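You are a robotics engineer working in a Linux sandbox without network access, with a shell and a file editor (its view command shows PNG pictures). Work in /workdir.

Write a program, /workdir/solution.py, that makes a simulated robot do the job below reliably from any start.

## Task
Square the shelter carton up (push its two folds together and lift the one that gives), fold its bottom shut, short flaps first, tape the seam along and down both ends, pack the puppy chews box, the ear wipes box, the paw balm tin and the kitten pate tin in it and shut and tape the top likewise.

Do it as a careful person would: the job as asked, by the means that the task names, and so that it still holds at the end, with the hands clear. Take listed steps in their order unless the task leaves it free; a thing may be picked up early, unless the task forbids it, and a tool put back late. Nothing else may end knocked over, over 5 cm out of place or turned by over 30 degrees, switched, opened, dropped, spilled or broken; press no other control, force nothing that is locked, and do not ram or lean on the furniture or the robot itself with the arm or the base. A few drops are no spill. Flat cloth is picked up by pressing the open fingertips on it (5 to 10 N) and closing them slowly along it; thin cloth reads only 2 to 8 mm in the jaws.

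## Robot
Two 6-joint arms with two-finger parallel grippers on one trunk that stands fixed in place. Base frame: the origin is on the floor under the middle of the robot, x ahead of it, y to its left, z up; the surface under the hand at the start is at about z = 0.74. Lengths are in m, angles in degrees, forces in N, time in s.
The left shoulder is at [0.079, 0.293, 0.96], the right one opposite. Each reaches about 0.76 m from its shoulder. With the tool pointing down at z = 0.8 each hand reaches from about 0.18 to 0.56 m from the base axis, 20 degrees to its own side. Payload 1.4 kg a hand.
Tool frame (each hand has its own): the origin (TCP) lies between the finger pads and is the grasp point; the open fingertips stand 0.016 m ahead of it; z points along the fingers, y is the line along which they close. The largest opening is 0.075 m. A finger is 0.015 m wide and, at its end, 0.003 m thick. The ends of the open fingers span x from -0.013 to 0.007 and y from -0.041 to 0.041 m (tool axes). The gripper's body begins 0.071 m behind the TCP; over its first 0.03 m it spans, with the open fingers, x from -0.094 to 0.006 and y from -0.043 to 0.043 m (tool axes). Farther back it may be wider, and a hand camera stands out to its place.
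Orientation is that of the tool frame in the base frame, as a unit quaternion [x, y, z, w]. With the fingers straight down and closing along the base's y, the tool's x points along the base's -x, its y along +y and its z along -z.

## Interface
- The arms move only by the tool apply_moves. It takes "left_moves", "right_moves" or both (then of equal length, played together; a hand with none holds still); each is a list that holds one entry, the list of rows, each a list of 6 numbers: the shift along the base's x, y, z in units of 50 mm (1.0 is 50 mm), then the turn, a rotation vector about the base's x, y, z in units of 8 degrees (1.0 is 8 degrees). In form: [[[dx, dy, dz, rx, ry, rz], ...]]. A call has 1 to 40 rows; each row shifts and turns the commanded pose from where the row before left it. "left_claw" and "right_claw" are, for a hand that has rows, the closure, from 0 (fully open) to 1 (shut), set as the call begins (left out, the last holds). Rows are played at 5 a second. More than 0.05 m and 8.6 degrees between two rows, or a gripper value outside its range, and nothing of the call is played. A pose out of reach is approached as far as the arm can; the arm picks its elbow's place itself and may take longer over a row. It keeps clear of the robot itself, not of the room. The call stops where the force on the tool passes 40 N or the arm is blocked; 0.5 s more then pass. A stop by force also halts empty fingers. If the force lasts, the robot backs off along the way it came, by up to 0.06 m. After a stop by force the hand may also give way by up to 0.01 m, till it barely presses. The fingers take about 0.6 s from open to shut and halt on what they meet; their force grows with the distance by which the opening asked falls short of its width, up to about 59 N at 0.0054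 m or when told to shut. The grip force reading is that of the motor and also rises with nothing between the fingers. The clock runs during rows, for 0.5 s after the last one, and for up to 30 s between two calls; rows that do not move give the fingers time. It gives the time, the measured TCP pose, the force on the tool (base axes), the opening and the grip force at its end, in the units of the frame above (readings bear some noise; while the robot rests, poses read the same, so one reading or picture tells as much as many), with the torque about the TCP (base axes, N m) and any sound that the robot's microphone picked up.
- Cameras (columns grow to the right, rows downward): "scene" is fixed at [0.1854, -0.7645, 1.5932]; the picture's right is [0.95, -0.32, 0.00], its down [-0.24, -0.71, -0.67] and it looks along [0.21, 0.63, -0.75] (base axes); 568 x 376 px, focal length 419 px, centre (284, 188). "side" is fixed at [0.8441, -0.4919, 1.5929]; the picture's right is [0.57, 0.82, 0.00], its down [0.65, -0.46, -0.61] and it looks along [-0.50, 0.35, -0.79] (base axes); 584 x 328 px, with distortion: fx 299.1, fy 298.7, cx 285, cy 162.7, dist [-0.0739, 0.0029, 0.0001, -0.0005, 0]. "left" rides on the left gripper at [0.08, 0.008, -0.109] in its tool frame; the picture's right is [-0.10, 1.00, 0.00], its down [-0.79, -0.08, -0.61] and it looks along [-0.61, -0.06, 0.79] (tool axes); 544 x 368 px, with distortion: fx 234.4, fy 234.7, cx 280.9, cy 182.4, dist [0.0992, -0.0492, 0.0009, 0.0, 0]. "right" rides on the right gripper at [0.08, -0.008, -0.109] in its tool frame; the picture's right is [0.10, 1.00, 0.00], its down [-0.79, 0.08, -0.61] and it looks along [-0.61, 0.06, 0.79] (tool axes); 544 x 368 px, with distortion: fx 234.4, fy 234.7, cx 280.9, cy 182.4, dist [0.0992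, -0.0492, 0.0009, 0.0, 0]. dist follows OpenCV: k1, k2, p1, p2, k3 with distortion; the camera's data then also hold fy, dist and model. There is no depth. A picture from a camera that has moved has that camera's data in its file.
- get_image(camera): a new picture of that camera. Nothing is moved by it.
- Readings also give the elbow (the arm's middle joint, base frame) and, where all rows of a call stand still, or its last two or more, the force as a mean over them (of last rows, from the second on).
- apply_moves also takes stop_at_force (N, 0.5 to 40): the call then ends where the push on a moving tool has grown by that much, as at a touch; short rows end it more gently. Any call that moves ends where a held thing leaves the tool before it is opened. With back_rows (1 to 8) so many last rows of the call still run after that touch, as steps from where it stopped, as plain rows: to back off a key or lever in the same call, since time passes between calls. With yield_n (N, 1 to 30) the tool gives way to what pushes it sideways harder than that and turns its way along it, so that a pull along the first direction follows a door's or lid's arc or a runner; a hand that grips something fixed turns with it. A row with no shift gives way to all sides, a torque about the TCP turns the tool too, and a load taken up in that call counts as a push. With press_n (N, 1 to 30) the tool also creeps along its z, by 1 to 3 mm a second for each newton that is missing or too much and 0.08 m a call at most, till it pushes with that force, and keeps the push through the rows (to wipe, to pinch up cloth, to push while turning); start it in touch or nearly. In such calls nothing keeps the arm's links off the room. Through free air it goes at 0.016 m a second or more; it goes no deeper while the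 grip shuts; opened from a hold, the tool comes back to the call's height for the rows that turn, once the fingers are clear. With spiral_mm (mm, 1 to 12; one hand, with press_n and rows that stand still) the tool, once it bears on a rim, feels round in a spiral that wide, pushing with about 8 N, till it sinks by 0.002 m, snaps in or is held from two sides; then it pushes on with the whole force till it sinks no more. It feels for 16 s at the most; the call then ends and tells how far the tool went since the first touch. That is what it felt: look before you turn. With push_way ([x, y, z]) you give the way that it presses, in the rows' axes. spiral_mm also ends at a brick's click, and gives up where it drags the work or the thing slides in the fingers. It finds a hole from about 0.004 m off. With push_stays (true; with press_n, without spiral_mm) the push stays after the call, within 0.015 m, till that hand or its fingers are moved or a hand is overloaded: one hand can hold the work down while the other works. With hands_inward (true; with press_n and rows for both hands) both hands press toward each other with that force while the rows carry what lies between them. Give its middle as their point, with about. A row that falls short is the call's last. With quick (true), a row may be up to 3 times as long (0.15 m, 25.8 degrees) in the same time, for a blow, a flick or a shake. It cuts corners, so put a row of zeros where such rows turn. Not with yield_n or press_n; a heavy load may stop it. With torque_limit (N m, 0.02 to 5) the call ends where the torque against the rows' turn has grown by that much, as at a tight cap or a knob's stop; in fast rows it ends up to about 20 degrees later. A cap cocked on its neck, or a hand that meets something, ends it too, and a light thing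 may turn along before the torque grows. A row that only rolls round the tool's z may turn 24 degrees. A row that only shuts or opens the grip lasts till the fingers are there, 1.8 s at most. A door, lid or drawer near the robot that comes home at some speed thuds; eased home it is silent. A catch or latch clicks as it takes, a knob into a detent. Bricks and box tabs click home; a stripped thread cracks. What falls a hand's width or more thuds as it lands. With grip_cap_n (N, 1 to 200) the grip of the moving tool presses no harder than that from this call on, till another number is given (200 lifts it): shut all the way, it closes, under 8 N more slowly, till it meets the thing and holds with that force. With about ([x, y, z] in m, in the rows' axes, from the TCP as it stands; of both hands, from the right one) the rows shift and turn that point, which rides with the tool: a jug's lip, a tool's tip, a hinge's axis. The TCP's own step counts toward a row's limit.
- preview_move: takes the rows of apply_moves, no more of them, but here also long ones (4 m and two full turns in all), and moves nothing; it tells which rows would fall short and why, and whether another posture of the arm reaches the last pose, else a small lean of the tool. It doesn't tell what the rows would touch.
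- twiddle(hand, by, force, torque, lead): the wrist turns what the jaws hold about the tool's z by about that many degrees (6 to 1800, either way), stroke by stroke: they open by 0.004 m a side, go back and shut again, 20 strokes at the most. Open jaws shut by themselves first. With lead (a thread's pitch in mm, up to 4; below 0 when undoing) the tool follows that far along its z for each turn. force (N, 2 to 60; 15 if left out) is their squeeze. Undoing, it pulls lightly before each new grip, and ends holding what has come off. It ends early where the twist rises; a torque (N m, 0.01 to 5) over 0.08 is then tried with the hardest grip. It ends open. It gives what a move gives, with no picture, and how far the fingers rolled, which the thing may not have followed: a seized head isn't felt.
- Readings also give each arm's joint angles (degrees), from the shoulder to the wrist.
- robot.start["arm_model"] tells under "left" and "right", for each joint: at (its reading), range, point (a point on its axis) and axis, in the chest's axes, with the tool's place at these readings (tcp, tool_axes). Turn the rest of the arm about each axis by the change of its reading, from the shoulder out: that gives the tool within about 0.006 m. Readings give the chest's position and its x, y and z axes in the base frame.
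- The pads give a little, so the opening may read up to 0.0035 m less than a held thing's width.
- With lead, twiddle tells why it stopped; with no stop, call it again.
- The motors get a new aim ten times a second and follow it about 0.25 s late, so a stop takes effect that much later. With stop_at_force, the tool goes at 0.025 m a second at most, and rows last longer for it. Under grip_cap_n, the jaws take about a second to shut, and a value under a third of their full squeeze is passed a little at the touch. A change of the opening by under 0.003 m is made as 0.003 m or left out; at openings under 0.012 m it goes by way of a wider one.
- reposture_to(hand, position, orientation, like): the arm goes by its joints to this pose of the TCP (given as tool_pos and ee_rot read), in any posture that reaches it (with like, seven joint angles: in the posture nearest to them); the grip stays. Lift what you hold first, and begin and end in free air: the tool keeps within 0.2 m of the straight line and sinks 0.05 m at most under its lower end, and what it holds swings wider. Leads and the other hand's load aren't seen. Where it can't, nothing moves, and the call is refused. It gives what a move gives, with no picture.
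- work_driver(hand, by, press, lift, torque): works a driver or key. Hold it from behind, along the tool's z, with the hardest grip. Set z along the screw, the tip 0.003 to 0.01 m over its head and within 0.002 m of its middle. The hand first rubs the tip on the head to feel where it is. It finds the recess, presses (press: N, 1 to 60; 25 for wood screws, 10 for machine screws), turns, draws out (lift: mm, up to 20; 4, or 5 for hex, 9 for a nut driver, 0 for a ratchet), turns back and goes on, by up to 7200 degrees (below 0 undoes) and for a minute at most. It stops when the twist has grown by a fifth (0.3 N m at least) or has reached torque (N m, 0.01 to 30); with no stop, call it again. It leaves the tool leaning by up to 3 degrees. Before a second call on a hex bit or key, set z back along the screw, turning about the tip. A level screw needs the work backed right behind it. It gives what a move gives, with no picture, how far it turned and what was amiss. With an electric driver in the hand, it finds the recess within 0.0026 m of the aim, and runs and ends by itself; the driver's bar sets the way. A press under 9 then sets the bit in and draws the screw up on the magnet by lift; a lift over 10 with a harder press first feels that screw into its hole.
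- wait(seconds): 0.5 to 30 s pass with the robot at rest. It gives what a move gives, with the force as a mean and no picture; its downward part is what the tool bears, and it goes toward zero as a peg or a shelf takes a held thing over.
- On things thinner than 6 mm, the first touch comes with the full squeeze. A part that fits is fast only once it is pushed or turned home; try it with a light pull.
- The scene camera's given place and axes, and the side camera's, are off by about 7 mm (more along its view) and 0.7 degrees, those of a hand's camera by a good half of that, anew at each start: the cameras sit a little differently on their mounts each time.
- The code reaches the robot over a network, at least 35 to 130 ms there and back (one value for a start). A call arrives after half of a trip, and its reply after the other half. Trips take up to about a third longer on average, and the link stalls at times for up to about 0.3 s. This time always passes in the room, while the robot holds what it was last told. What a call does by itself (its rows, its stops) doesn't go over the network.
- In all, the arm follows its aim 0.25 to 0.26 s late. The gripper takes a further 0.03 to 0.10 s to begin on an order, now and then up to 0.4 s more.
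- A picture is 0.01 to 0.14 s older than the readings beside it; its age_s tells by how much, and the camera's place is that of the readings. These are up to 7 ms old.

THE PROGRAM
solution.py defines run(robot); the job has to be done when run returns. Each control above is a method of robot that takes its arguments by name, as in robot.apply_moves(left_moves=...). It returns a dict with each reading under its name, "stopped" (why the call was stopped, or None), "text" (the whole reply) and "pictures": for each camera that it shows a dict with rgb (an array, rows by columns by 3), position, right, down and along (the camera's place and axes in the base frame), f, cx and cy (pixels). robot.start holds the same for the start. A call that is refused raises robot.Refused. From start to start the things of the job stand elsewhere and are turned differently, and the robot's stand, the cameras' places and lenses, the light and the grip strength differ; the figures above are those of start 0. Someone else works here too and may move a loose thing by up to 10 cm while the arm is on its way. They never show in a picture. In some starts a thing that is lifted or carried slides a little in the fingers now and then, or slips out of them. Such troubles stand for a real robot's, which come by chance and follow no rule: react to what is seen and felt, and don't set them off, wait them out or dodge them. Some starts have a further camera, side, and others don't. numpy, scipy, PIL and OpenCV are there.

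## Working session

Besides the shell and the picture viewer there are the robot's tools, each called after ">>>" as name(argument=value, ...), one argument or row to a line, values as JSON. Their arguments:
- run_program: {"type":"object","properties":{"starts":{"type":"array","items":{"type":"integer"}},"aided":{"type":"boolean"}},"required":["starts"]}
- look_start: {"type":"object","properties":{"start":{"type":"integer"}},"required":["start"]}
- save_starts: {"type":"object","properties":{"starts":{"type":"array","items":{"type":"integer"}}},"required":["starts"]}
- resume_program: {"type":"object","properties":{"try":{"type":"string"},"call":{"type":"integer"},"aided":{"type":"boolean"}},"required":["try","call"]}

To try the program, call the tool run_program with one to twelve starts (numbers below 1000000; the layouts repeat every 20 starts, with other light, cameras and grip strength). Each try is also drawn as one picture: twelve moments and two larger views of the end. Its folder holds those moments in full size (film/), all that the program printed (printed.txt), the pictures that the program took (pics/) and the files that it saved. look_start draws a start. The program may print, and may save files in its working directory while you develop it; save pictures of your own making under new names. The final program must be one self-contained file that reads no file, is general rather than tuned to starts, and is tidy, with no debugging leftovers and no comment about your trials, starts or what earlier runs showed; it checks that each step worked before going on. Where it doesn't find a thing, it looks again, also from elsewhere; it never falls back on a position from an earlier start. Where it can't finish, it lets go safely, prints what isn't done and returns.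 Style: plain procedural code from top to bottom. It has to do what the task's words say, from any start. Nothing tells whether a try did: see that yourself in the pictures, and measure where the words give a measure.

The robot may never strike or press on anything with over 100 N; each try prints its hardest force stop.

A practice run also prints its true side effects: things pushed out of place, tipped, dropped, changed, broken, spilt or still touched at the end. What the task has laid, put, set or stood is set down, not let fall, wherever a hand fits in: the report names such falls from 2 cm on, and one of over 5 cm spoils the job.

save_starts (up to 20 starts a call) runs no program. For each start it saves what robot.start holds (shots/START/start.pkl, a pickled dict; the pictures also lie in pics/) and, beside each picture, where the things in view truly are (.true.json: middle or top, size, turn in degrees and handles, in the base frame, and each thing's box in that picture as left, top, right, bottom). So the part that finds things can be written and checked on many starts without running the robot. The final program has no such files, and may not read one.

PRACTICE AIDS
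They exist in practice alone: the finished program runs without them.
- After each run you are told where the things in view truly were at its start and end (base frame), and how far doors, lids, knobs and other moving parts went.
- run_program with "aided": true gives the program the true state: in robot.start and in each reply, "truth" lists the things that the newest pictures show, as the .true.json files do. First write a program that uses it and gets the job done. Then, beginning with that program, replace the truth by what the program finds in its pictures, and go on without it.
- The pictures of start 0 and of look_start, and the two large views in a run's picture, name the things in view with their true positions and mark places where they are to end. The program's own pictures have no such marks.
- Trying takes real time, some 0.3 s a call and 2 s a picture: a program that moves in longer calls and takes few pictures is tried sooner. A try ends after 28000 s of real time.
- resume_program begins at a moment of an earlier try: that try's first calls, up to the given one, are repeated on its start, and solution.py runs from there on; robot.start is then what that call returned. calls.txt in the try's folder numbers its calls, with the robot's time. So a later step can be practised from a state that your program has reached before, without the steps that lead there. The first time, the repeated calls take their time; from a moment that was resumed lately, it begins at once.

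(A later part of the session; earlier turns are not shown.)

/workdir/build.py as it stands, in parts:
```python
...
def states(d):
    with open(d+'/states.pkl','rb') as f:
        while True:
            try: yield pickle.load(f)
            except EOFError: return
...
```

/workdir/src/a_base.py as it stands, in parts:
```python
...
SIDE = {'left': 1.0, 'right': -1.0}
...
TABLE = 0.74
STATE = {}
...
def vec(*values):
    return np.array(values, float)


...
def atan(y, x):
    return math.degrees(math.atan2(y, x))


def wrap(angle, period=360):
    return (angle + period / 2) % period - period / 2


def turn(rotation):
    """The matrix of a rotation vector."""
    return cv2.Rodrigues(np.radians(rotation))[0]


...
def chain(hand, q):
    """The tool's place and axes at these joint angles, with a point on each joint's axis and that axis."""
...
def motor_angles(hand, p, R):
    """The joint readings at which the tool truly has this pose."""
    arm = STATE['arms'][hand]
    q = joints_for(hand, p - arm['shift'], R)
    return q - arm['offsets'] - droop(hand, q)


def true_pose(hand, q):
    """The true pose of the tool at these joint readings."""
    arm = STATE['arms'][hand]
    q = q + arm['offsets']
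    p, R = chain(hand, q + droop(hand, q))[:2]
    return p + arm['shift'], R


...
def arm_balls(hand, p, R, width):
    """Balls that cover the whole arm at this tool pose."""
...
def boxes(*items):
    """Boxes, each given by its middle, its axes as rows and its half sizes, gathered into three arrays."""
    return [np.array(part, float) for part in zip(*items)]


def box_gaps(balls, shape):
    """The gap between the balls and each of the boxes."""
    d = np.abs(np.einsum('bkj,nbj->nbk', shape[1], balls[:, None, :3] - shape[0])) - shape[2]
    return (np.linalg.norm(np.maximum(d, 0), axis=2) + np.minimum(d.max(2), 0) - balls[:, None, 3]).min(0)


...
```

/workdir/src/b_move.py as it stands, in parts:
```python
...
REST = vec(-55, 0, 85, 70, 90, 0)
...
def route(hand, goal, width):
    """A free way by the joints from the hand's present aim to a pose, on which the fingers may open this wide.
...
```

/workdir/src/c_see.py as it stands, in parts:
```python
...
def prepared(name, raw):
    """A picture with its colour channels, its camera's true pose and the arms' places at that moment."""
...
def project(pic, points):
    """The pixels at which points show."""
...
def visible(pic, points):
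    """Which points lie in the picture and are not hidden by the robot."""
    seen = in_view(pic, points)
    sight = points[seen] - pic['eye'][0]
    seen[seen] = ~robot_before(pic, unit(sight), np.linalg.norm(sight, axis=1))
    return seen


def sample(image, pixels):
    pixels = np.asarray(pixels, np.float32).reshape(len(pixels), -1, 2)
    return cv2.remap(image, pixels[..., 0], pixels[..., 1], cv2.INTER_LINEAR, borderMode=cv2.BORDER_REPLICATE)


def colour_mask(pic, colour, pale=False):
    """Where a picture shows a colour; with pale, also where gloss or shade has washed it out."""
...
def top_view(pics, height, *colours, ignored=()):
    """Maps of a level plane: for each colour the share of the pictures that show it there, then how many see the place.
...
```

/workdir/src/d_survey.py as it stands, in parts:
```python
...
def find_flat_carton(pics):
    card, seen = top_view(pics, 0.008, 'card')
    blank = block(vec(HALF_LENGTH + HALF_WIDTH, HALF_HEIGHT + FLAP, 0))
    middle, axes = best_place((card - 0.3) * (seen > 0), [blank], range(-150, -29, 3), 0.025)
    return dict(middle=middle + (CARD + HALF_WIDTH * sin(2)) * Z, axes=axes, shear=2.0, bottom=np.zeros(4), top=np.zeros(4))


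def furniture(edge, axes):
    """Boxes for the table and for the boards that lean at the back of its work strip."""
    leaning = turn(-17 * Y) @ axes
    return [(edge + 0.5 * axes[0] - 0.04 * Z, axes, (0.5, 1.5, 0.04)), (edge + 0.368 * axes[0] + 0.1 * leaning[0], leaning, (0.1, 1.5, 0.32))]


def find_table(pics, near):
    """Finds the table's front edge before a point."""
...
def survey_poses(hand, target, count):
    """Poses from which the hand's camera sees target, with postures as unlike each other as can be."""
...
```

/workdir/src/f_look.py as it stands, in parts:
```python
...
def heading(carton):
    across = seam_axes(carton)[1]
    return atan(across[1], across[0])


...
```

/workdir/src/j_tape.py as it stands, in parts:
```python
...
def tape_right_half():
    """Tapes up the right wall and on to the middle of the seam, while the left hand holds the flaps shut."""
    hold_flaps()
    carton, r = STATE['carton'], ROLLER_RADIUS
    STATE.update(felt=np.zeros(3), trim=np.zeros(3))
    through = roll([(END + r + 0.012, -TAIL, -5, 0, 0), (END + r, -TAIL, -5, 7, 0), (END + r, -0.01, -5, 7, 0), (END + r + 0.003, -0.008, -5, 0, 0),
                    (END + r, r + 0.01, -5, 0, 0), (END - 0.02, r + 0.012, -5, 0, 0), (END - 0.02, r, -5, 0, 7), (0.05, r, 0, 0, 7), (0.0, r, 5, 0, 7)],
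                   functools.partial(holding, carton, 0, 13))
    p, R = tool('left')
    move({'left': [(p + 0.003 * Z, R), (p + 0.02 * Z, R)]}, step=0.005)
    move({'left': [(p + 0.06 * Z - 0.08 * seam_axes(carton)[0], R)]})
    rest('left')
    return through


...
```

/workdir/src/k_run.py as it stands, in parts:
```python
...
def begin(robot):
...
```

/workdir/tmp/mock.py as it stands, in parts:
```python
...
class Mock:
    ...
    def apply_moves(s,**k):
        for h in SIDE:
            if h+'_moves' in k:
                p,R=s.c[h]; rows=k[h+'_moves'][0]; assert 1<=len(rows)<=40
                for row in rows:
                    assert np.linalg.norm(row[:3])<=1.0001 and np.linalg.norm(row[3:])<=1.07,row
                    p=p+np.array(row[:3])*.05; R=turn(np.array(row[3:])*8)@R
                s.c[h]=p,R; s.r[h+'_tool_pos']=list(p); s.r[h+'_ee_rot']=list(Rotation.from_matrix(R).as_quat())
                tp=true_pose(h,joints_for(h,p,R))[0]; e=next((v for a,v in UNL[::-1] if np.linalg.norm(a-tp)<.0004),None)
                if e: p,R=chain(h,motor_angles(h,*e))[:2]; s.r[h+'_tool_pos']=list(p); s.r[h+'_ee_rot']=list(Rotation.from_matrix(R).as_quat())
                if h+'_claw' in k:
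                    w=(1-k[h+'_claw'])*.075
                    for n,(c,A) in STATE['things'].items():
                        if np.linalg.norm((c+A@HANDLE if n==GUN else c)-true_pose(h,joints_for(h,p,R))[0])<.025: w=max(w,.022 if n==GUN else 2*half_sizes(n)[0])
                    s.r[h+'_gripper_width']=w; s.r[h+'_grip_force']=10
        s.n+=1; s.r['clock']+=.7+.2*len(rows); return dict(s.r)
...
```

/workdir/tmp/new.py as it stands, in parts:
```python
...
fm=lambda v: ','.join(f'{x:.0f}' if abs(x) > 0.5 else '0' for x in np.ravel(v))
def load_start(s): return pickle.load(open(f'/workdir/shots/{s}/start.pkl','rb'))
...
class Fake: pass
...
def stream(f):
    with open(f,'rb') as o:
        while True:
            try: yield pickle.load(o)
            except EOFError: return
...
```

>>> resume_program(
  try="083_start45",
  call=159,
  aided=true,
)

```text
start 45: the program ran to its end; ended at 469 s after 58 calls; force stops 0; side effects: none; picture: runs/084_start45/film.png
truly, at the start (base frame, m): shelter carton middle [0.391, -0.176, 0.742], turned -95.0 degrees; puppy chews box middle [0.329, 0.032, 0.757], turned 178.0 degrees; shelter carton inside top [0.347, -0.172, 0.818], turned -95.0 degrees; ear wipes box middle [0.45, 0.142, 0.753], turned -89.0 degrees; paw balm tin middle [0.562, 0.003, 0.755], turned 87.0 degrees; kitten pate tin middle [0.532, 0.102, 0.757], turned 172.0 degrees; shelter carton back wall middle [0.378, -0.326, 0.751], turned to 178.0 degrees (shut 90.0, open 0.0); keeper cap middle [0.372, 0.438, 0.749], turned -102.0 degrees; treat tube middle [0.337, 0.3, 0.781], turned -92.0 degrees; shelter carton left wall middle [0.394, -0.141, 0.748], turned to 2.0 degrees (shut 90.0, open 0.0); shelter carton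 back bottom flap middle [0.29, -0.318, 0.751], turned to 0.0 degrees (shut 90.0, open 0.0); shelter carton back top flap middle [0.467, -0.333, 0.751], turned to 0.0 degrees (shut 90.0, open 0.0); shelter carton right wall middle [0.375, -0.361, 0.744], turned to 2.0 degrees (shut 90.0, open 0.0); shelter carton front bottom flap middle [0.303, -0.169, 0.742], turned to 0.0 degrees (shut 90.0, open 0.0); shelter carton front top flap middle [0.48, -0.184, 0.742], turned to 0.0 degrees (shut 90.0, open 0.0); shelter carton left bottom flap middle [0.31, -0.134, 0.748], turned to 0.0 degrees (shut 90.0, open 0.0)
truly, at the end (base frame, m): shelter carton middle [0.351, -0.234, 0.866], turned -51.0 degrees; puppy chews box middle [0.329, 0.032, 0.757], turned 178.0 degrees; shelter carton inside top [0.411, -0.185, 0.911], turned -51.0 degrees; ear wipes box middle [0.45, 0.142, 0.753], turned -89.0 degrees; paw balm tin middle [0.562, 0.003, 0.755], turned 87.0 degrees; kitten pate tin middle [0.532, 0.102, 0.757], turned 172.0 degrees; shelter carton right bottom flap middle [0.458, -0.243, 0.913], turned to 90.2 degrees (shut 90.0, open 0.0); shelter carton right wall middle [0.482, -0.272, 0.866], turned to 89.3 degrees (shut 90.0, open 0.0); shelter carton left bottom flap middle [0.364, -0.129, 0.913], turned to 90.2 degrees (shut 90.0, open 0.0); shelter carton front bottom flap middle [0.381, -0.21, 0.917], turned to 90.3 degrees (shut 90.0, open 0.0); shelter carton left wall middle [0.341, -0.099, 0.866], turned to 89.3 degrees (shut 90.0, open 0.0); shelter carton right top flap middle [0.482, -0.273, 0.782], turned to -0.0 degrees (shut 90.0, open 0.0); shelter carton back bottom flap middle [0.442, -0.162, 0.917], turned to 90.3 degrees (shut 90.0, open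 0.0); shelter carton back wall middle [0.471, -0.138, 0.866], turned to 90.7 degrees (shut 90.0, open 0.0); shelter carton front top flap middle [0.352, -0.233, 0.778], turned to 0.8 degrees (shut 90.0, open 0.0); leaflet middle [0.653, -0.501, 0.873], turned -95.0 degrees
truly, parts that move: shelter carton back wall turns from 90 (shut) to 0 (open) degrees: 178 at the start, 45 to 178 on the way, 90.7 at the end; shelter carton left wall turns from 90 (shut) to 0 (open) degrees: 2 at the start, 2 to 135 on the way, 89.3 at the end; shelter carton back bottom flap turns from 90 (shut) to 0 (open) degrees: 0 at the start, 0 to 90.3 on the way, 90.3 at the end; shelter carton back top flap turns from 90 (shut) to 0 (open) degrees: 0 at the start, -0.3 to 4.1 on the way, 1 at the end; shelter carton right wall turns from 90 (shut) to 0 (open) degrees: 2 at the start, 2 to 135 on the way, 89.3 at the end; shelter carton front bottom flap turns from 90 (shut) to 0 (open) degrees: 0 at the start, 0 to 90.4 on the way, 90.3 at the end; shelter carton front top flap turns from 90 (shut) to 0 (open) degrees: 0 at the start, -3.8 to 3.1 on the way, 0.8 at the end; shelter carton left bottom flap turns from 90 (shut) to 0 (open) degrees: 0 at the start, 0 to 154.2 on the way, 90.2 at the end
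```

```bash
cd /workdir && grep "roller 94\|snap" runs/084_*/log.txt | cut -c1-120; cat > tmp/a.py <<'E'
import cv2,glob,numpy as np
a=sorted(glob.glob('runs/084_*/s*_right.png'))[-1]
b=[f for f in sorted(glob.glob('runs/083_start45/s*_right.png')) if 205<int(f.split('/s')[-1][:3])<219][-1]
print(a,b)
cv2.imwrite('tmp/m.png',np.hstack([cv2.resize(cv2.imread(f)[40:300,200:480],None,fx=1.6,fy=1.6) for f in (a,b)]))
E
python3 tmp/a.py
```

```text
##    roller 94,24 err -5,0,0 true 1,6,0 trim 0,0,0 felt -3,0,0
##    roller 94,12 err -5,-4,-1 true 0,1,1 trim 0,0,0 felt -3,0,0
   !205 tape_left_half heard: snap
runs/084_start45/s217_right.png runs/083_start45/s218_right.png
```

View /workdir/tmp/m.png

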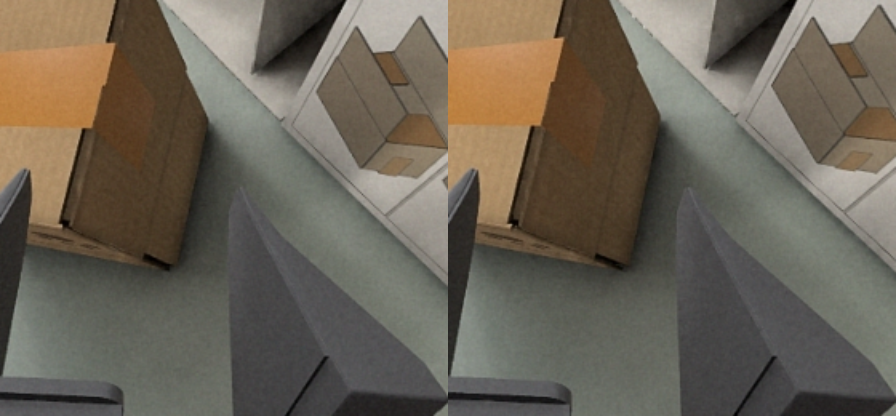

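```bash
cd /workdir && sed -i 's/(END - 0.02, r + 0.012, -5, 0, 0), (END - 0.02, r, -5, 0, 7)/(END - 0.014, r + 0.012, -5, 0, 0), (END - 0.014, r, -5, 0, 7)/' src/j_tape.py
cat src/c_see.py
```

```text
# ---------------------------------------------------------------- pictures

CELL = 0.005
GRID = np.stack(np.meshgrid(np.arange(0.0, 0.8, CELL), np.arange(-0.8, 0.6, CELL), indexing='ij'), -1)


def prepared(name, raw):
    """A picture with its colour channels, its camera's true pose and the arms' places at that moment."""
    pic = dict(raw, name=name)
    logs = np.log(cv2.GaussianBlur(raw['rgb'].astype(np.float32), (0, 0), 0.6) + 3)
    warm, pic['light'] = logs[..., 0] - logs[..., 2], logs.mean(2)
    counts, edges = np.histogram(warm[pic['light'] > 4.2], np.arange(-0.2, 0.34, 0.01))
    pic['warm'] = warm - np.float32(edges[np.convolve(counts, np.ones(5), 'same').argmax()] + 0.005)
    pic['green'] = logs[..., 1] - (logs[..., 0] + logs[..., 2]) / 2
    pic['told'] = np.array(raw['position']), np.column_stack([raw['right'], raw['down'], raw['along']])
    pic['joints'] = {hand: joints_for(hand, *read_pose(hand, STATE['reading'])) for hand in SIDE}
    pic['widths'] = {hand: opening(hand) for hand in SIDE}
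    pic['held'] = dict(STATE['held'])
    return located(pic)


def located(pic):
    """The picture with the camera and the arms where the present calibration puts them."""
    name, (place, axes) = pic['name'], pic['told']
    tools = {hand: true_pose(hand, pic['joints'][hand]) for hand in SIDE}
    if name in SIDE:
        p, R = chain(name, pic['joints'][name])[:2]
        place, axes = tools[name][0] + tools[name][1] @ R.T @ (place - p), tools[name][1] @ R.T @ axes
    balls = [part for hand in SIDE
             for part in (arm_balls(hand, *tools[hand], pic['widths'][hand]), placed(pic['held'][hand], *tools[hand]))]
    return dict(pic, eye=nudged(place, axes, STATE['mounts'][name]), balls=np.vstack(balls))


def photograph(*names):
    return [prepared(name, STATE['robot'].get_image(camera=name)['pictures'][name]) for name in names]


def fixed_cameras():
    return [name for name in STATE['mounts'] if name not in SIDE]


def project(pic, points):
    """The pixels at which points show."""
    d = (points - pic['eye'][0]) @ pic['eye'][1]
    depth = np.maximum(d[..., 2], 1e-3)
    x, y = d[..., 0] / depth, d[..., 1] / depth
    k1, k2, p1, p2, k3 = pic.get('dist', np.zeros(5))
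    r2 = np.minimum(x * x + y * y, 2.4)
    gain = 1 + k1 * r2 + k2 * r2 ** 2 + k3 * r2 ** 3 + 2 * (p1 * np.clip(y, -2, 2) + p2 * np.clip(x, -2, 2))
    return np.stack([pic['cx'] + pic['f'] * (x * gain + p2 * r2), pic['cy'] + pic.get('fy', pic['f']) * (y * gain + p1 * r2)], -1)


def rays(pic, pixels):
    """The directions of the lines of sight through pixels."""
    lens = np.array([[pic['f'], 0, pic['cx']], [0, pic.get('fy', pic['f']), pic['cy']], [0, 0, 1]])
    flat = cv2.undistortPointsIter(np.asarray(pixels, float).reshape(-1, 1, 2), lens,
                                   np.asarray(pic.get('dist', np.zeros(5)), float), None, None, (3, 30, 1e-7))[:, 0]
    return unit(np.column_stack([flat, np.ones(len(flat))])) @ pic['eye'][1].T


def in_view(pic, points):
    pixels = project(pic, points)
    within = (pixels >= 2).all(-1) & (pixels < np.array(pic['rgb'].shape[1::-1]) - 3).all(-1)
    return within & ((points - pic['eye'][0]) @ pic['eye'][1][:, 2] > 0.04)


def box_hits(origin, directions, shape):
    """How far along each ray the nearest of the boxes is met; infinite where none is."""
    o = np.einsum('bkj,bj->bk', shape[1], origin - shape[0])
    d = np.einsum('bkj,nj->nbk', shape[1], directions) + 1e-12
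    low, high = (-shape[2] - o) / d, (shape[2] - o) / d
    near, far = np.minimum(low, high).max(2), np.maximum(low, high).min(2)
    return np.where((near < far) & (near > 0), near, np.inf).min(1)


def robot_before(pic, directions, lengths):
    """Which lines of sight meet the robot within these lengths."""
    offsets, radii = pic['balls'][:, :3] - pic['eye'][0], pic['balls'][:, 3]
    apart = np.linalg.norm(offsets, axis=1) > radii + 0.03
    offsets, radii = offsets[apart], radii[apart] + 0.006
    along = directions @ offsets.T
    meets = ((offsets ** 2).sum(1) - along ** 2 < radii ** 2) & (along > 0) & (along < lengths[:, None])
    return meets.any(1) | (box_hits(pic['eye'][0], directions, boxes(*TRUNK)) < lengths)


def visible(pic, points):
    """Which points lie in the picture and are not hidden by the robot."""
    seen = in_view(pic, points)
    sight = points[seen] - pic['eye'][0]
    seen[seen] = ~robot_before(pic, unit(sight), np.linalg.norm(sight, axis=1))
    return seen


def sample(image, pixels):
    pixels = np.asarray(pixels, np.float32).reshape(len(pixels), -1, 2)
    return cv2.remap(image, pixels[..., 0], pixels[..., 1], cv2.INTER_LINEAR, borderMode=cv2.BORDER_REPLICATE)


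def colour_mask(pic, colour, pale=False):
    """Where a picture shows a colour; with pale, also where gloss or shade has washed it out."""
    warm, green = pic['warm'], pic['green']
    if colour.endswith(' or metal'):
        grey = (np.abs(warm) < 0.2) & (pic['light'] > 3.9)
        return colour_mask(pic, colour.split()[0], pale) | grey & (green < np.percentile(np.r_[green[grey][::20], 0], 70) - 0.028)
    if colour == 'card':
        return (np.abs(warm - 0.53) < 0.1) & (green > 0.02) & (green < 0.14)
    if colour == 'table':
        return (np.abs(warm) < 0.13) & (green > 0.025) & (green < 0.14) & (pic['light'] > 3.9)
    if colour == 'any':
        return (np.abs(warm) > 0.25) | (np.abs(green - 0.05) > 0.15)
    if colour == 'red':
        return (warm > 0.6) & (green < -0.22 * warm)
    if colour == 'amber':
        return (warm > 0.7) & (green > 0)
    if colour == 'orange':
        glaring = (pic['rgb'][..., 0] > 244) & (warm > (0.3 if pale else 0.42)) & (np.abs(green) < 0.32 * warm)
        return glaring | (warm > (0.3 if pale else 0.68)) & (green > -0.12 * warm) & (green < 0.12 * warm - 0.025 * pale)
    if colour == 'purple':
        return (green < (-0.09 if pale else -0.18)) & (warm < 0.3 * green + 0.15 * pale) & (warm > 1.6 * green - 0.1 * pale)
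    if colour == 'green':
        return (green > 0.24) & (warm < 0.3 * green) & (warm > -0.8 * green)
    return (warm < (-0.25 if pale else -0.4)) & (np.abs(green) < -0.2 * warm)


def top_view(pics, height, *colours, ignored=()):
    """Maps of a level plane: for each colour the share of the pictures that show it there, then how many see the place.

    Lines of sight that meet one of the ignored boxes do not count."""
    points = np.column_stack([GRID.reshape(-1, 2), np.full(GRID[..., 0].size, TABLE + height)])
    seen, votes = np.zeros(len(points), np.float32), np.zeros((len(colours), len(points)), np.float32)
    for pic in pics:
        shown = visible(pic, points)
        if ignored:
            shown[shown] = np.isinf(box_hits(pic['eye'][0], points[shown] - pic['eye'][0], boxes(*ignored)))
        seen += shown
        columns, rows = project(pic, points[shown]).round().astype(int).T
        for vote, colour in zip(votes, colours):
            vote[shown] += colour_mask(pic, colour)[rows, columns]
    return [plan.reshape(GRID.shape[:2]) for plan in (*(votes / np.maximum(seen, 1)), seen)]


def disc(radius):
    return cv2.getStructuringElement(cv2.MORPH_ELLIPSE, (2 * round(radius / CELL) + 1,) * 2)


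def viewing(eye, target, up):
    """The tool pose at which the hand's camera stands at eye and sees target clear of the fingers."""
    R = frame(target - eye, up) @ turn(20 * Y)
    return eye - R @ [0.08, 0, -0.109], R


# ---------------------------------------------------------------- carton model

HALF_LENGTH, HALF_WIDTH, HALF_HEIGHT, FLAP, CARD = 0.11, 0.075, 0.0505, 0.076, 0.0035
FRONT, BACK, LEFT, RIGHT = range(4)


def panels(carton):
    """The walls and flaps as boxes. The carton's x runs along the seam, y to its top, z to its back wall."""
    shear = carton['shear']
    slant, outward = vec(cos(shear), 0, sin(shear)), vec(sin(shear), 0, -cos(shear))
    walls = [(-HALF_WIDTH * slant, X, -Z, HALF_LENGTH, HALF_HEIGHT, 0.0013),
             (HALF_WIDTH * slant, X, Z, HALF_LENGTH, HALF_HEIGHT, 0.0013),
             (-HALF_LENGTH * X, slant, -outward, HALF_WIDTH, HALF_HEIGHT - CARD, 0.004),
             (HALF_LENGTH * X, slant, outward, HALF_WIDTH, HALF_HEIGHT - CARD, 0.004)]
    parts = []
    for (middle, run, out, length, height, inset), bottom, top in zip(walls, carton['bottom'], carton['top']):
        parts.append((middle + CARD / 2 * out, (run, Y, out), (length + 0.001, height, CARD / 2)))
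        for up, fold in ((-Y, bottom), (Y, top)):
            along, face = cos(fold) * up - sin(fold) * out, cos(fold) * out + sin(fold) * up
            parts.append((middle + height * up + FLAP / 2 * along + CARD / 2 * out, (run, along, face),
                          (length - inset, FLAP / 2, CARD / 2)))
    middles, axes, halves = boxes(*parts)
    return [middles @ carton['axes'].T + carton['middle'], axes @ carton['axes'].T, halves]


def rim_marks():
    """Marks on the rims of the panels: the panel, the place in its half sizes and the axis that the rim runs along."""
    marks = []
    for panel, side, face in itertools.product(range(12), (-1, 1), (-1, 1)):
        marks += [(panel, s, side, face, 0) for s in np.linspace(-0.9, 0.9, 24 if panel < 6 else 16)]
        marks += [(panel, side, s, face, 1) for s in np.linspace(-0.9, 0.9, 9)]
    return np.array(marks)


MARKS = rim_marks()


def mark_points(shape, marks):
    panel = marks[:, 0].astype(int)
    return shape[0][panel] + np.einsum('nk,nkj->nj', marks[:, 1:4] * shape[2][panel], shape[1][panel])


def outline(pic, shape):
    """The marks that lie on the carton's outline in this picture, with their pixels and outward normals."""
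    marks = MARKS[visible(pic, mark_points(shape, MARKS))]
    points, panel = mark_points(shape, marks), marks[:, 0].astype(int)
    pixels = project(pic, points)
    if not len(marks):
        return marks, pixels, pixels
    run = project(pic, points + 0.001 * shape[1][panel, marks[:, 4].astype(int)]) - pixels
    normals = unit(run[:, ::-1] * [1, -1] + 1e-9)
    normals *= np.sign(((pixels - project(pic, 0.99 * points + 0.01 * shape[0][panel])) * normals).sum(1))[:, None]
    free = np.ones(len(marks), bool)
    for beyond in (0.2, 2.0, 4.0):
        free &= np.isinf(box_hits(pic['eye'][0], rays(pic, pixels + beyond * normals), shape))
    return marks[free], pixels[free], normals[free]


def match_outline(pic, shape, reach):
    """Like outline, but with the pixels, within reach, at which the card's colour really ends."""
    marks, pixels, normals = outline(pic, shape)
    if not len(marks):
        return marks, pixels, normals
    steps = np.arange(-reach - 3, reach + 3.1, 0.5)
    warm = sample(pic['warm'], pixels[:, None] + steps[:, None] * normals[:, None]) - 0.53
    inner, here, after, outer = warm[:, :-12], warm[:, 6:-6], warm[:, 7:-5], warm[:, 12:]
    level = (inner + outer) / 2
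    crosses = (here >= level) & (after < level) & (np.abs(inner) < 0.15) & (outer < -0.3)
    places = steps[6:-6] + 0.5 * (here - level) / np.maximum(here - after, 1e-6)
    nearest = np.where(crosses, np.abs(places), np.inf).argmin(1)
    found = crosses.any(1)
    return marks[found], (pixels + places[np.arange(len(marks)), nearest, None] * normals)[found], normals[found]


def outline_misfit(pic, shape, match):
    marks, pixels, normals = match
    return ((project(pic, mark_points(shape, marks)) - pixels) * normals).sum(1)


def shifted(carton, change):
    """The carton shifted on the table and turned about its middle."""
    return dict(carton, middle=carton['middle'] + [change[0], change[1], 0], axes=turn(change[2] * Z) @ carton['axes'])
```

```bash
cd /workdir && ls shots | sort -n | tr '\n' ' '; df -h . | tail -1; du -sh runs
```

```text
0 1 2 3 4 5 6 7 8 9 10 11 12 13 14 15 16 17 18 19 /dev/vda        252G  7.9G   74G  10% /
6.0G	runs
```

>>> save_starts(
  starts=[200,201,202,203,204,205,206,207,208,209,210,211,212,213,214,215,216,217,218,219],
)

```text
shots/200: start.pkl, pics/000_scene.true.json, pics/000_right.true.json, pics/000_left.true.json, pics/000_side.true.json
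shots/201: start.pkl, pics/000_scene.true.json, pics/000_right.true.json, pics/000_left.true.json, pics/000_side.true.json
shots/202: start.pkl, pics/000_scene.true.json, pics/000_right.true.json, pics/000_left.true.json, pics/000_side.true.json
shots/203: start.pkl, pics/000_scene.true.json, pics/000_right.true.json, pics/000_left.true.json, pics/000_side.true.json
shots/204: start.pkl, pics/000_scene.true.json, pics/000_right.true.json, pics/000_left.true.json, pics/000_side.true.json
shots/205: start.pkl, pics/000_scene.true.json, pics/000_right.true.json, pics/000_left.true.json, pics/000_side.true.json
shots/206: start.pkl, pics/000_scene.true.json, pics/000_right.true.json, pics/000_left.true.json, pics/000_side.true.json
shots/207: start.pkl, pics/000_scene.true.json, pics/000_right.true.json, pics/000_left.true.json, pics/000_side.true.json
shots/208: start.pkl, pics/000_scene.true.json, pics/000_right.true.json, pics/000_left.true.json, pics/000_side.true.json
shots/209: start.pkl, pics/000_scene.true.json, pics/000_right.true.json, pics/000_left.true.json, pics/000_side.true.json
shots/210: start.pkl, pics/000_scene.true.json, pics/000_right.true.json, pics/000_left.true.json, pics/000_side.true.json
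shots/211: start.pkl, pics/000_scene.true.json, pics/000_right.true.json, pics/000_left.true.json, pics/000_side.true.json
shots/212: start.pkl, pics/000_scene.true.json, pics/000_right.true.json, pics/000_left.true.json, pics/000_side.true.json
shots/213: start.pkl, pics/000_scene.true.json, pics/000_right.true.json, pics/000_left.true.json, pics/000_side.true.json
shots/214: start.pkl, pics/000_scene.true.json, pics/000_right.true.json, pics/000_left.true.json, pics/000_side.true.json
shots/215: start.pkl, pics/000_scene.true.json, pics/000_right.true.json, pics/000_left.true.json, pics/000_side.true.json
shots/216: start.pkl, pics/000_scene.true.json, pics/000_right.true.json, pics/000_left.true.json, pics/000_side.true.json
shots/217: start.pkl, pics/000_scene.true.json, pics/000_right.true.json, pics/000_left.true.json, pics/000_side.true.json
shots/218: start.pkl, pics/000_scene.true.json, pics/000_right.true.json, pics/000_left.true.json, pics/000_side.true.json
shots/219: start.pkl, pics/000_scene.true.json, pics/000_right.true.json, pics/000_left.true.json, pics/000_side.true.json
```

>>> save_starts(
  starts=[220,221,222,223,224,225,226,227,228,229,230,231,232,233,234,235,236,237,238,239],
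)

```text
shots/220: start.pkl, pics/000_scene.true.json, pics/000_right.true.json, pics/000_left.true.json, pics/000_side.true.json
shots/221: start.pkl, pics/000_scene.true.json, pics/000_right.true.json, pics/000_left.true.json, pics/000_side.true.json
shots/222: start.pkl, pics/000_scene.true.json, pics/000_right.true.json, pics/000_left.true.json, pics/000_side.true.json
shots/223: start.pkl, pics/000_scene.true.json, pics/000_right.true.json, pics/000_left.true.json, pics/000_side.true.json
shots/224: start.pkl, pics/000_scene.true.json, pics/000_right.true.json, pics/000_left.true.json, pics/000_side.true.json
shots/225: start.pkl, pics/000_scene.true.json, pics/000_right.true.json, pics/000_left.true.json, pics/000_side.true.json
shots/226: start.pkl, pics/000_scene.true.json, pics/000_right.true.json, pics/000_left.true.json, pics/000_side.true.json
shots/227: start.pkl, pics/000_scene.true.json, pics/000_right.true.json, pics/000_left.true.json, pics/000_side.true.json
shots/228: start.pkl, pics/000_scene.true.json, pics/000_right.true.json, pics/000_left.true.json, pics/000_side.true.json
shots/229: start.pkl, pics/000_scene.true.json, pics/000_right.true.json, pics/000_left.true.json, pics/000_side.true.json
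shots/230: start.pkl, pics/000_scene.true.json, pics/000_right.true.json, pics/000_left.true.json, pics/000_side.true.json
shots/231: start.pkl, pics/000_scene.true.json, pics/000_right.true.json, pics/000_left.true.json, pics/000_side.true.json
shots/232: start.pkl, pics/000_scene.true.json, pics/000_right.true.json, pics/000_left.true.json, pics/000_side.true.json
shots/233: start.pkl, pics/000_scene.true.json, pics/000_right.true.json, pics/000_left.true.json, pics/000_side.true.json
shots/234: start.pkl, pics/000_scene.true.json, pics/000_right.true.json, pics/000_left.true.json, pics/000_side.true.json
shots/235: start.pkl, pics/000_scene.true.json, pics/000_right.true.json, pics/000_left.true.json, pics/000_side.true.json
shots/236: start.pkl, pics/000_scene.true.json, pics/000_right.true.json, pics/000_left.true.json, pics/000_side.true.json
shots/237: start.pkl, pics/000_scene.true.json, pics/000_right.true.json, pics/000_left.true.json, pics/000_side.true.json
shots/238: start.pkl, pics/000_scene.true.json, pics/000_right.true.json, pics/000_left.true.json, pics/000_side.true.json
shots/239: start.pkl, pics/000_scene.true.json, pics/000_right.true.json, pics/000_left.true.json, pics/000_side.true.json
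```

>>> save_starts(
  starts=[240,241,242,243,244,245,246,247,248,249,250,251,252,253,254,255,256,257,258,259],
)

```text
shots/240: start.pkl, pics/000_scene.true.json, pics/000_right.true.json, pics/000_left.true.json, pics/000_side.true.json
shots/241: start.pkl, pics/000_scene.true.json, pics/000_right.true.json, pics/000_left.true.json, pics/000_side.true.json
shots/242: start.pkl, pics/000_scene.true.json, pics/000_right.true.json, pics/000_left.true.json, pics/000_side.true.json
shots/243: start.pkl, pics/000_scene.true.json, pics/000_right.true.json, pics/000_left.true.json, pics/000_side.true.json
shots/244: start.pkl, pics/000_scene.true.json, pics/000_right.true.json, pics/000_left.true.json, pics/000_side.true.json
shots/245: start.pkl, pics/000_scene.true.json, pics/000_right.true.json, pics/000_left.true.json, pics/000_side.true.json
shots/246: start.pkl, pics/000_scene.true.json, pics/000_right.true.json, pics/000_left.true.json, pics/000_side.true.json
shots/247: start.pkl, pics/000_scene.true.json, pics/000_right.true.json, pics/000_left.true.json, pics/000_side.true.json
shots/248: start.pkl, pics/000_scene.true.json, pics/000_right.true.json, pics/000_left.true.json, pics/000_side.true.json
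shots/249: start.pkl, pics/000_scene.true.json, pics/000_right.true.json, pics/000_left.true.json, pics/000_side.true.json
shots/250: start.pkl, pics/000_scene.true.json, pics/000_right.true.json, pics/000_left.true.json, pics/000_side.true.json
shots/251: start.pkl, pics/000_scene.true.json, pics/000_right.true.json, pics/000_left.true.json, pics/000_side.true.json
shots/252: start.pkl, pics/000_scene.true.json, pics/000_right.true.json, pics/000_left.true.json, pics/000_side.true.json
shots/253: start.pkl, pics/000_scene.true.json, pics/000_right.true.json, pics/000_left.true.json, pics/000_side.true.json
shots/254: start.pkl, pics/000_scene.true.json, pics/000_right.true.json, pics/000_left.true.json, pics/000_side.true.json
shots/255: start.pkl, pics/000_scene.true.json, pics/000_right.true.json, pics/000_left.true.json, pics/000_side.true.json
shots/256: start.pkl, pics/000_scene.true.json, pics/000_right.true.json, pics/000_left.true.json, pics/000_side.true.json
shots/257: start.pkl, pics/000_scene.true.json, pics/000_right.true.json, pics/000_left.true.json, pics/000_side.true.json
shots/258: start.pkl, pics/000_scene.true.json, pics/000_right.true.json, pics/000_left.true.json, pics/000_side.true.json
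shots/259: start.pkl, pics/000_scene.true.json, pics/000_right.true.json, pics/000_left.true.json, pics/000_side.true.json
```

>>> save_starts(
  starts=[260,261,262,263,264,265,266,267,268,269,270,271,272,273,274,275,276,277,278,279],
)

```text
shots/260: start.pkl, pics/000_scene.true.json, pics/000_right.true.json, pics/000_left.true.json, pics/000_side.true.json
shots/261: start.pkl, pics/000_scene.true.json, pics/000_right.true.json, pics/000_left.true.json, pics/000_side.true.json
shots/262: start.pkl, pics/000_scene.true.json, pics/000_right.true.json, pics/000_left.true.json, pics/000_side.true.json
shots/263: start.pkl, pics/000_scene.true.json, pics/000_right.true.json, pics/000_left.true.json, pics/000_side.true.json
shots/264: start.pkl, pics/000_scene.true.json, pics/000_right.true.json, pics/000_left.true.json, pics/000_side.true.json
shots/265: start.pkl, pics/000_scene.true.json, pics/000_right.true.json, pics/000_left.true.json, pics/000_side.true.json
shots/266: start.pkl, pics/000_scene.true.json, pics/000_right.true.json, pics/000_left.true.json, pics/000_side.true.json
shots/267: start.pkl, pics/000_scene.true.json, pics/000_right.true.json, pics/000_left.true.json, pics/000_side.true.json
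shots/268: start.pkl, pics/000_scene.true.json, pics/000_right.true.json, pics/000_left.true.json, pics/000_side.true.json
shots/269: start.pkl, pics/000_scene.true.json, pics/000_right.true.json, pics/000_left.true.json, pics/000_side.true.json
shots/270: start.pkl, pics/000_scene.true.json, pics/000_right.true.json, pics/000_left.true.json, pics/000_side.true.json
shots/271: start.pkl, pics/000_scene.true.json, pics/000_right.true.json, pics/000_left.true.json, pics/000_side.true.json
shots/272: start.pkl, pics/000_scene.true.json, pics/000_right.true.json, pics/000_left.true.json, pics/000_side.true.json
shots/273: start.pkl, pics/000_scene.true.json, pics/000_right.true.json, pics/000_left.true.json, pics/000_side.true.json
shots/274: start.pkl, pics/000_scene.true.json, pics/000_right.true.json, pics/000_left.true.json, pics/000_side.true.json
shots/275: start.pkl, pics/000_scene.true.json, pics/000_right.true.json, pics/000_left.true.json, pics/000_side.true.json
shots/276: start.pkl, pics/000_scene.true.json, pics/000_right.true.json, pics/000_left.true.json, pics/000_side.true.json
shots/277: start.pkl, pics/000_scene.true.json, pics/000_right.true.json, pics/000_left.true.json, pics/000_side.true.json
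shots/278: start.pkl, pics/000_scene.true.json, pics/000_right.true.json, pics/000_left.true.json, pics/000_side.true.json
shots/279: start.pkl, pics/000_scene.true.json, pics/000_right.true.json, pics/000_left.true.json, pics/000_side.true.json
```

>>> save_starts(
  starts=[280,281,282,283,284,285,286,287,288,289,290,291,292,293,294,295,296,297,298,299],
)

```text
shots/280: start.pkl, pics/000_scene.true.json, pics/000_right.true.json, pics/000_left.true.json, pics/000_side.true.json
shots/281: start.pkl, pics/000_scene.true.json, pics/000_right.true.json, pics/000_left.true.json, pics/000_side.true.json
shots/282: start.pkl, pics/000_scene.true.json, pics/000_right.true.json, pics/000_left.true.json, pics/000_side.true.json
shots/283: start.pkl, pics/000_scene.true.json, pics/000_right.true.json, pics/000_left.true.json, pics/000_side.true.json
shots/284: start.pkl, pics/000_scene.true.json, pics/000_right.true.json, pics/000_left.true.json, pics/000_side.true.json
shots/285: start.pkl, pics/000_scene.true.json, pics/000_right.true.json, pics/000_left.true.json, pics/000_side.true.json
shots/286: start.pkl, pics/000_scene.true.json, pics/000_right.true.json, pics/000_left.true.json, pics/000_side.true.json
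shots/287: start.pkl, pics/000_scene.true.json, pics/000_right.true.json, pics/000_left.true.json, pics/000_side.true.json
shots/288: start.pkl, pics/000_scene.true.json, pics/000_right.true.json, pics/000_left.true.json, pics/000_side.true.json
shots/289: start.pkl, pics/000_scene.true.json, pics/000_right.true.json, pics/000_left.true.json, pics/000_side.true.json
shots/290: start.pkl, pics/000_scene.true.json, pics/000_right.true.json, pics/000_left.true.json, pics/000_side.true.json
shots/291: start.pkl, pics/000_scene.true.json, pics/000_right.true.json, pics/000_left.true.json, pics/000_side.true.json
shots/292: start.pkl, pics/000_scene.true.json, pics/000_right.true.json, pics/000_left.true.json, pics/000_side.true.json
shots/293: start.pkl, pics/000_scene.true.json, pics/000_right.true.json, pics/000_left.true.json, pics/000_side.true.json
shots/294: start.pkl, pics/000_scene.true.json, pics/000_right.true.json, pics/000_left.true.json, pics/000_side.true.json
shots/295: start.pkl, pics/000_scene.true.json, pics/000_right.true.json, pics/000_left.true.json, pics/000_side.true.json
shots/296: start.pkl, pics/000_scene.true.json, pics/000_right.true.json, pics/000_left.true.json, pics/000_side.true.json
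shots/297: start.pkl, pics/000_scene.true.json, pics/000_right.true.json, pics/000_left.true.json, pics/000_side.true.json
shots/298: start.pkl, pics/000_scene.true.json, pics/000_right.true.json, pics/000_left.true.json, pics/000_side.true.json
shots/299: start.pkl, pics/000_scene.true.json, pics/000_right.true.json, pics/000_left.true.json, pics/000_side.true.json
```

```bash
cd /workdir && cat > tmp/cs.py <<'E'
"""coarse perception + colour statistics on saved starts"""
exec(open('tmp/new.py').read())
LAY=pickle.load(open('tmp/lay.pkl','rb'))
out={}
for s in map(int,sys.argv[2:]):
    st=load_start(s); r=Fake(); r.start=st; STATE.clear(); begin(r); e=LAY[s%20]
    pics=[prepared(n,p) for n,p in st['pictures'].items()]
    c=STATE['carton']=find_flat_carton(pics); find_table(pics,c['middle'])
    true=dict(c,middle=e['c'],axes=turn(e['yaw']*Z))
    d=dict(dc=np.linalg.norm((c['middle']-e['c'])[:2])*1000,dy=wrap(heading(c)-heading(true)),de=(STATE['edge']@e['into']-e['edge'])*1000,da=wrap(atan(*STATE['inward'][1::-1])-atan(*e['into'][1::-1])))
    for pic in pics:
        pts=np.array([e['c']+true['axes']@[u,v,0.005] for u in np.linspace(-.16,.16,33) for v in np.linspace(-.1,.1,21)]); v=visible(pic,pts)
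        if v.sum()>20:
            px=project(pic,pts[v]); g=cv2.cvtColor(pic['rgb'],cv2.COLOR_RGB2GRAY).astype(np.float32)
            d[pic['name']]=[np.median(sample(pic[k],px)) for k in('warm','green','light')]+[np.mean(sample(colour_mask(pic,'card').astype(np.float32),px)),np.median(np.abs(sample(g-cv2.GaussianBlur(g,(0,0),1.5),px.round()))),np.mean(sample(pic['rgb'][...,0].astype(np.float32),px)>250)]
    out[s]=d
pickle.dump(out,open(sys.argv[1],'wb'))
E
export OMP_NUM_THREADS=1 OPENBLAS_NUM_THREADS=1; python3 tmp/cs.py /tmp/cs0.pkl $(seq 200 259) & python3 tmp/cs.py /tmp/cs1.pkl $(seq 260 299) $(seq 0 19); wait
cat > tmp/a.py <<'E'
import pickle,numpy as np
D=pickle.load(open('/tmp/cs0.pkl','rb'))|pickle.load(open('/tmp/cs1.pkl','rb'))
for k in('dc','dy','de','da'):
    o=sorted(D,key=lambda s:-abs(D[s][k]))[:6]; print(k,[(s,round(D[s][k])) for s in o])
for cam in('scene','side','left','right'):
    for i,k in enumerate(('warm','green','light','mask','noise','clip')):
        o=sorted((s for s in D if cam in D[s]),key=lambda s:D[s][cam][i]); f=lambda l:' '.join(f'{s}:{D[s][cam][i]:.2f}' for s in l)
        print(cam,k,f(o[:3]),'| med %.2f |'%D[o[len(o)//2]][cam][i],f(o[-3:]))
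E
python3 tmp/a.py
```

```text
dc [(1, 20), (261, 18), (207, 17), (222, 17), (240, 15), (223, 14)]
dy [(287, -6), (7, -6), (279, 4), (214, -4), (254, -4), (274, -4)]
de [(208, 85), (222, 60), (261, -31), (226, 30), (207, 25), (235, -25)]
da [(261, -9), (201, -6), (208, -4), (241, -4), (254, 4), (207, 3)]
scene warm 241:0.49 239:0.50 234:0.50 | med 0.52 | 232:0.54 247:0.55 260:0.56
scene green 236:0.03 227:0.03 237:0.03 | med 0.06 | 211:0.09 291:0.09 255:0.10
scene light 222:4.45 248:4.47 14:4.51 | med 4.72 | 9:4.94 261:4.94 236:5.06
scene mask 236:0.86 1:0.89 252:0.91 | med 0.97 | 261:1.00 9:1.00 265:1.00
scene noise 208:1.24 224:1.34 9:1.35 | med 2.22 | 287:3.05 1:3.06 241:3.47
scene clip 200:0.00 201:0.00 202:0.00 | med 0.00 | 17:0.00 18:0.00 19:0.00
side warm 261:0.49 281:0.49 238:0.50 | med 0.52 | 250:0.54 262:0.54 221:0.55
side green 200:0.04 242:0.04 220:0.04 | med 0.06 | 1:0.09 15:0.10 249:0.10
side light 7:4.33 215:4.46 260:4.46 | med 4.69 | 255:4.98 1:5.00 261:5.04
side mask 228:0.89 288:0.92 244:0.93 | med 0.98 | 265:1.00 238:1.00 297:1.00
side noise 233:0.96 297:1.00 200:1.09 | med 1.56 | 266:2.18 18:2.27 246:2.34
side clip 200:0.00 201:0.00 202:0.00 | med 0.00 | 18:0.00 19:0.00 244:0.00
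left warm 223:0.02 269:0.03 283:0.04 | med 0.52 | 250:0.54 277:0.55 248:0.56
left green 237:0.04 295:0.04 242:0.04 | med 0.06 | 211:0.09 210:0.09 270:0.10
left light 248:4.30 277:4.46 250:4.49 | med 4.75 | 6:4.99 241:5.01 9:5.07
left mask 201:0.01 223:0.19 265:0.24 | med 0.98 | 292:1.00 10:1.00 13:1.00
left noise 276:0.62 263:0.70 208:0.80 | med 1.24 | 7:2.06 9:2.15 287:2.33
left clip 201:0.00 206:0.00 208:0.00 | med 0.00 | 15:0.00 16:0.00 17:0.00
right warm 266:0.44 288:0.45 225:0.46 | med 0.52 | 250:0.54 243:0.56 268:0.88
right green 268:-0.00 220:0.04 8:0.04 | med 0.07 | 15:0.09 210:0.09 278:0.10
right light 243:4.10 250:4.40 13:4.54 | med 4.79 | 249:5.01 12:5.01 207:5.02
right mask 268:0.00 266:0.61 288:0.84 | med 0.98 | 271:1.00 228:1.00 248:1.00
right noise 244:0.77 0:0.78 260:0.89 | med 1.28 | 16:2.07 257:2.08 253:2.10
right clip 200:0.00 201:0.00 202:0.00 | med 0.00 | 17:0.00 18:0.00 19:0.00
```

```bash
cd /workdir && cat > tmp/a.py <<'E'
exec(open('tmp/new.py').read())
LAY=pickle.load(open('tmp/lay.pkl','rb'))
rows=[]
for s in (208,222,261):
    st=load_start(s); r=Fake(); r.start=st; STATE.clear(); begin(r); e=LAY[s%20]
    pics=[prepared(n,p) for n,p in st['pictures'].items()]
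    t,c,seen=top_view(pics,0.,'table','card')
    im=(np.dstack([(seen==0)*.4,t,c])*255).astype(np.uint8)[::-1,::-1]
    m=colour_mask(pics[0],'table'); print(s,[p['name'] for p in pics])
    rows.append(np.hstack([cv2.resize(im,(350,200)),cv2.resize(pics[0]['rgb'][...,::-1],(302,200)),cv2.resize(np.dstack([m*255]*3).astype(np.uint8),(302,200),interpolation=cv2.INTER_AREA)]))
cv2.imwrite('tmp/m.png',np.vstack(rows))
E
python3 tmp/a.py
```

```text
208 ['scene', 'right', 'left', 'side']
222 ['scene', 'right', 'left', 'side']
261 ['scene', 'right', 'left', 'side']
```

View /workdir/tmp/m.png

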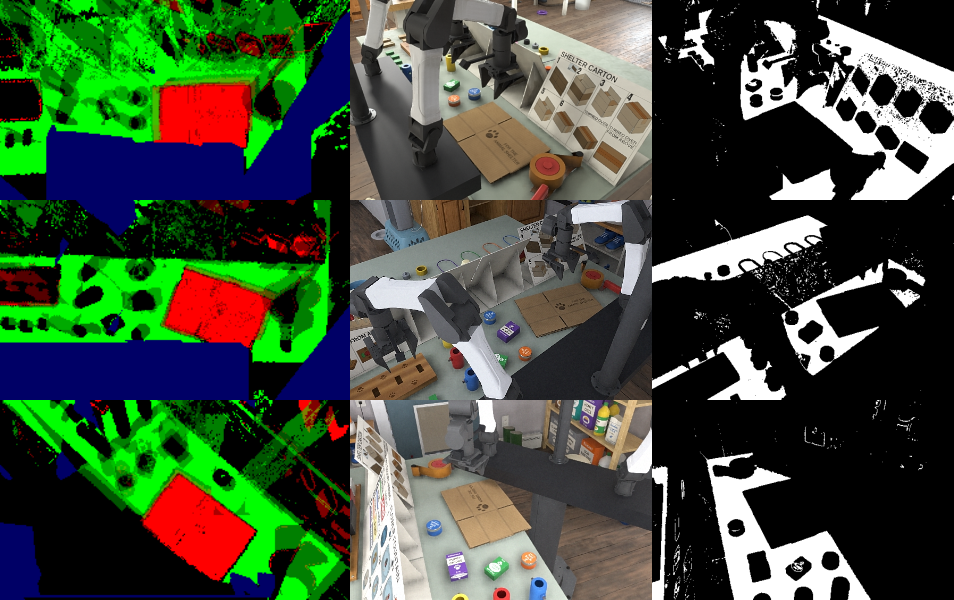

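```bash
cd /workdir && cat > tmp/a.py <<'E'
exec(open('tmp/new.py').read())
LAY=pickle.load(open('tmp/lay.pkl','rb'))
o=[]
for f in sorted(glob.glob('runs/07[1-9]_*/states.pkl')+glob.glob('runs/08*/states.pkl')):
    s=int(f.split('start')[1].split('/')[0]); e=LAY[s%20]
    st=next((x[2] for x in stream(f) if x[0]>40),None)
    if st and 'edge' in st:
        ed=st['edge']; o.append((round((ed@e['into']-e['edge'])*1000),round(wrap(atan(*st['inward'][1::-1])-atan(*e['into'][1::-1]))),s))
print(len(o),sorted(o)[:6],sorted(o)[-6:],sorted(o,key=lambda x:-abs(x[1]))[:5])
for s in (208,222,226,207,261):
    st=load_start(s); r=Fake(); r.start=st; STATE.clear(); begin(r); e=LAY[s%20]
    pics=[prepared(n,p) for n,p in st['pictures'].items()]
    c=STATE['carton']=find_flat_carton(pics); find_table(pics,c['middle'])
    i=e['into']; ed=vec(*e['c'][:2],TABLE); ed=ed+(e['edge']-ed@i)*i; board=boxes(furniture(ed,np.array([i,np.cross(Z,i),Z]))[1])
    def put(h,pose):
        p,R=chain(h,motor_angles(h,*pose))[:2]; STATE['aim'][h]=p,R; STATE['reading']=dict(STATE['reading'],**{h+'_tool_pos':p,h+'_ee_rot':Rotation.from_matrix(R).as_quat()})
    put('right',true_pose('right',REST))
    for h in SIDE:
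        g=[]
        for pose in survey_poses(h,c['middle'],8):
            g.append(min(box_gaps(arm_balls(h,*q,0.),board).min() for q in route(h,pose,0))); put(h,pose)
        put(h,true_pose(h,REST)); print(s,h,fm(np.array(g)*1000))
E
python3 tmp/a.py
```

```text
64 [(-21, -1, 55), (-20, -1, 35), (-19, -1, 15), (-11, -1, 42), (-10, -2, 23), (-10, -2, 43)] [(7, 0, 57), (7, 0, 77), (8, -1, 16), (12, 2, 20), (12, 2, 60), (13, 0, 36)] [(-5, -4, 1), (-9, -4, 41), (-9, -4, 41), (-9, -4, 41), (-9, -4, 61)]
208 left 99,118,265,262,45,81,136,147
208 right 120,160,245,119,139,219,212,239
222 left 64,208,220,157,178,165,166,197
222 right 250,269,291,206,162,80,89,289
226 left 146,181,47,98,171,172,174,168
226 right 154,201,267,150,44,58,157,179
207 left 235,264,366,371,297,314,192,222
207 right 260,276,367,392,271,267,297,177
261 left 343,361,289,251,269,352,351,283
261 right 131,207,272,313,276,275,145,123
```

```bash
cd /workdir && cp -r src bak/src_15 && python3 build.py 20
```

```text
(no output)
```

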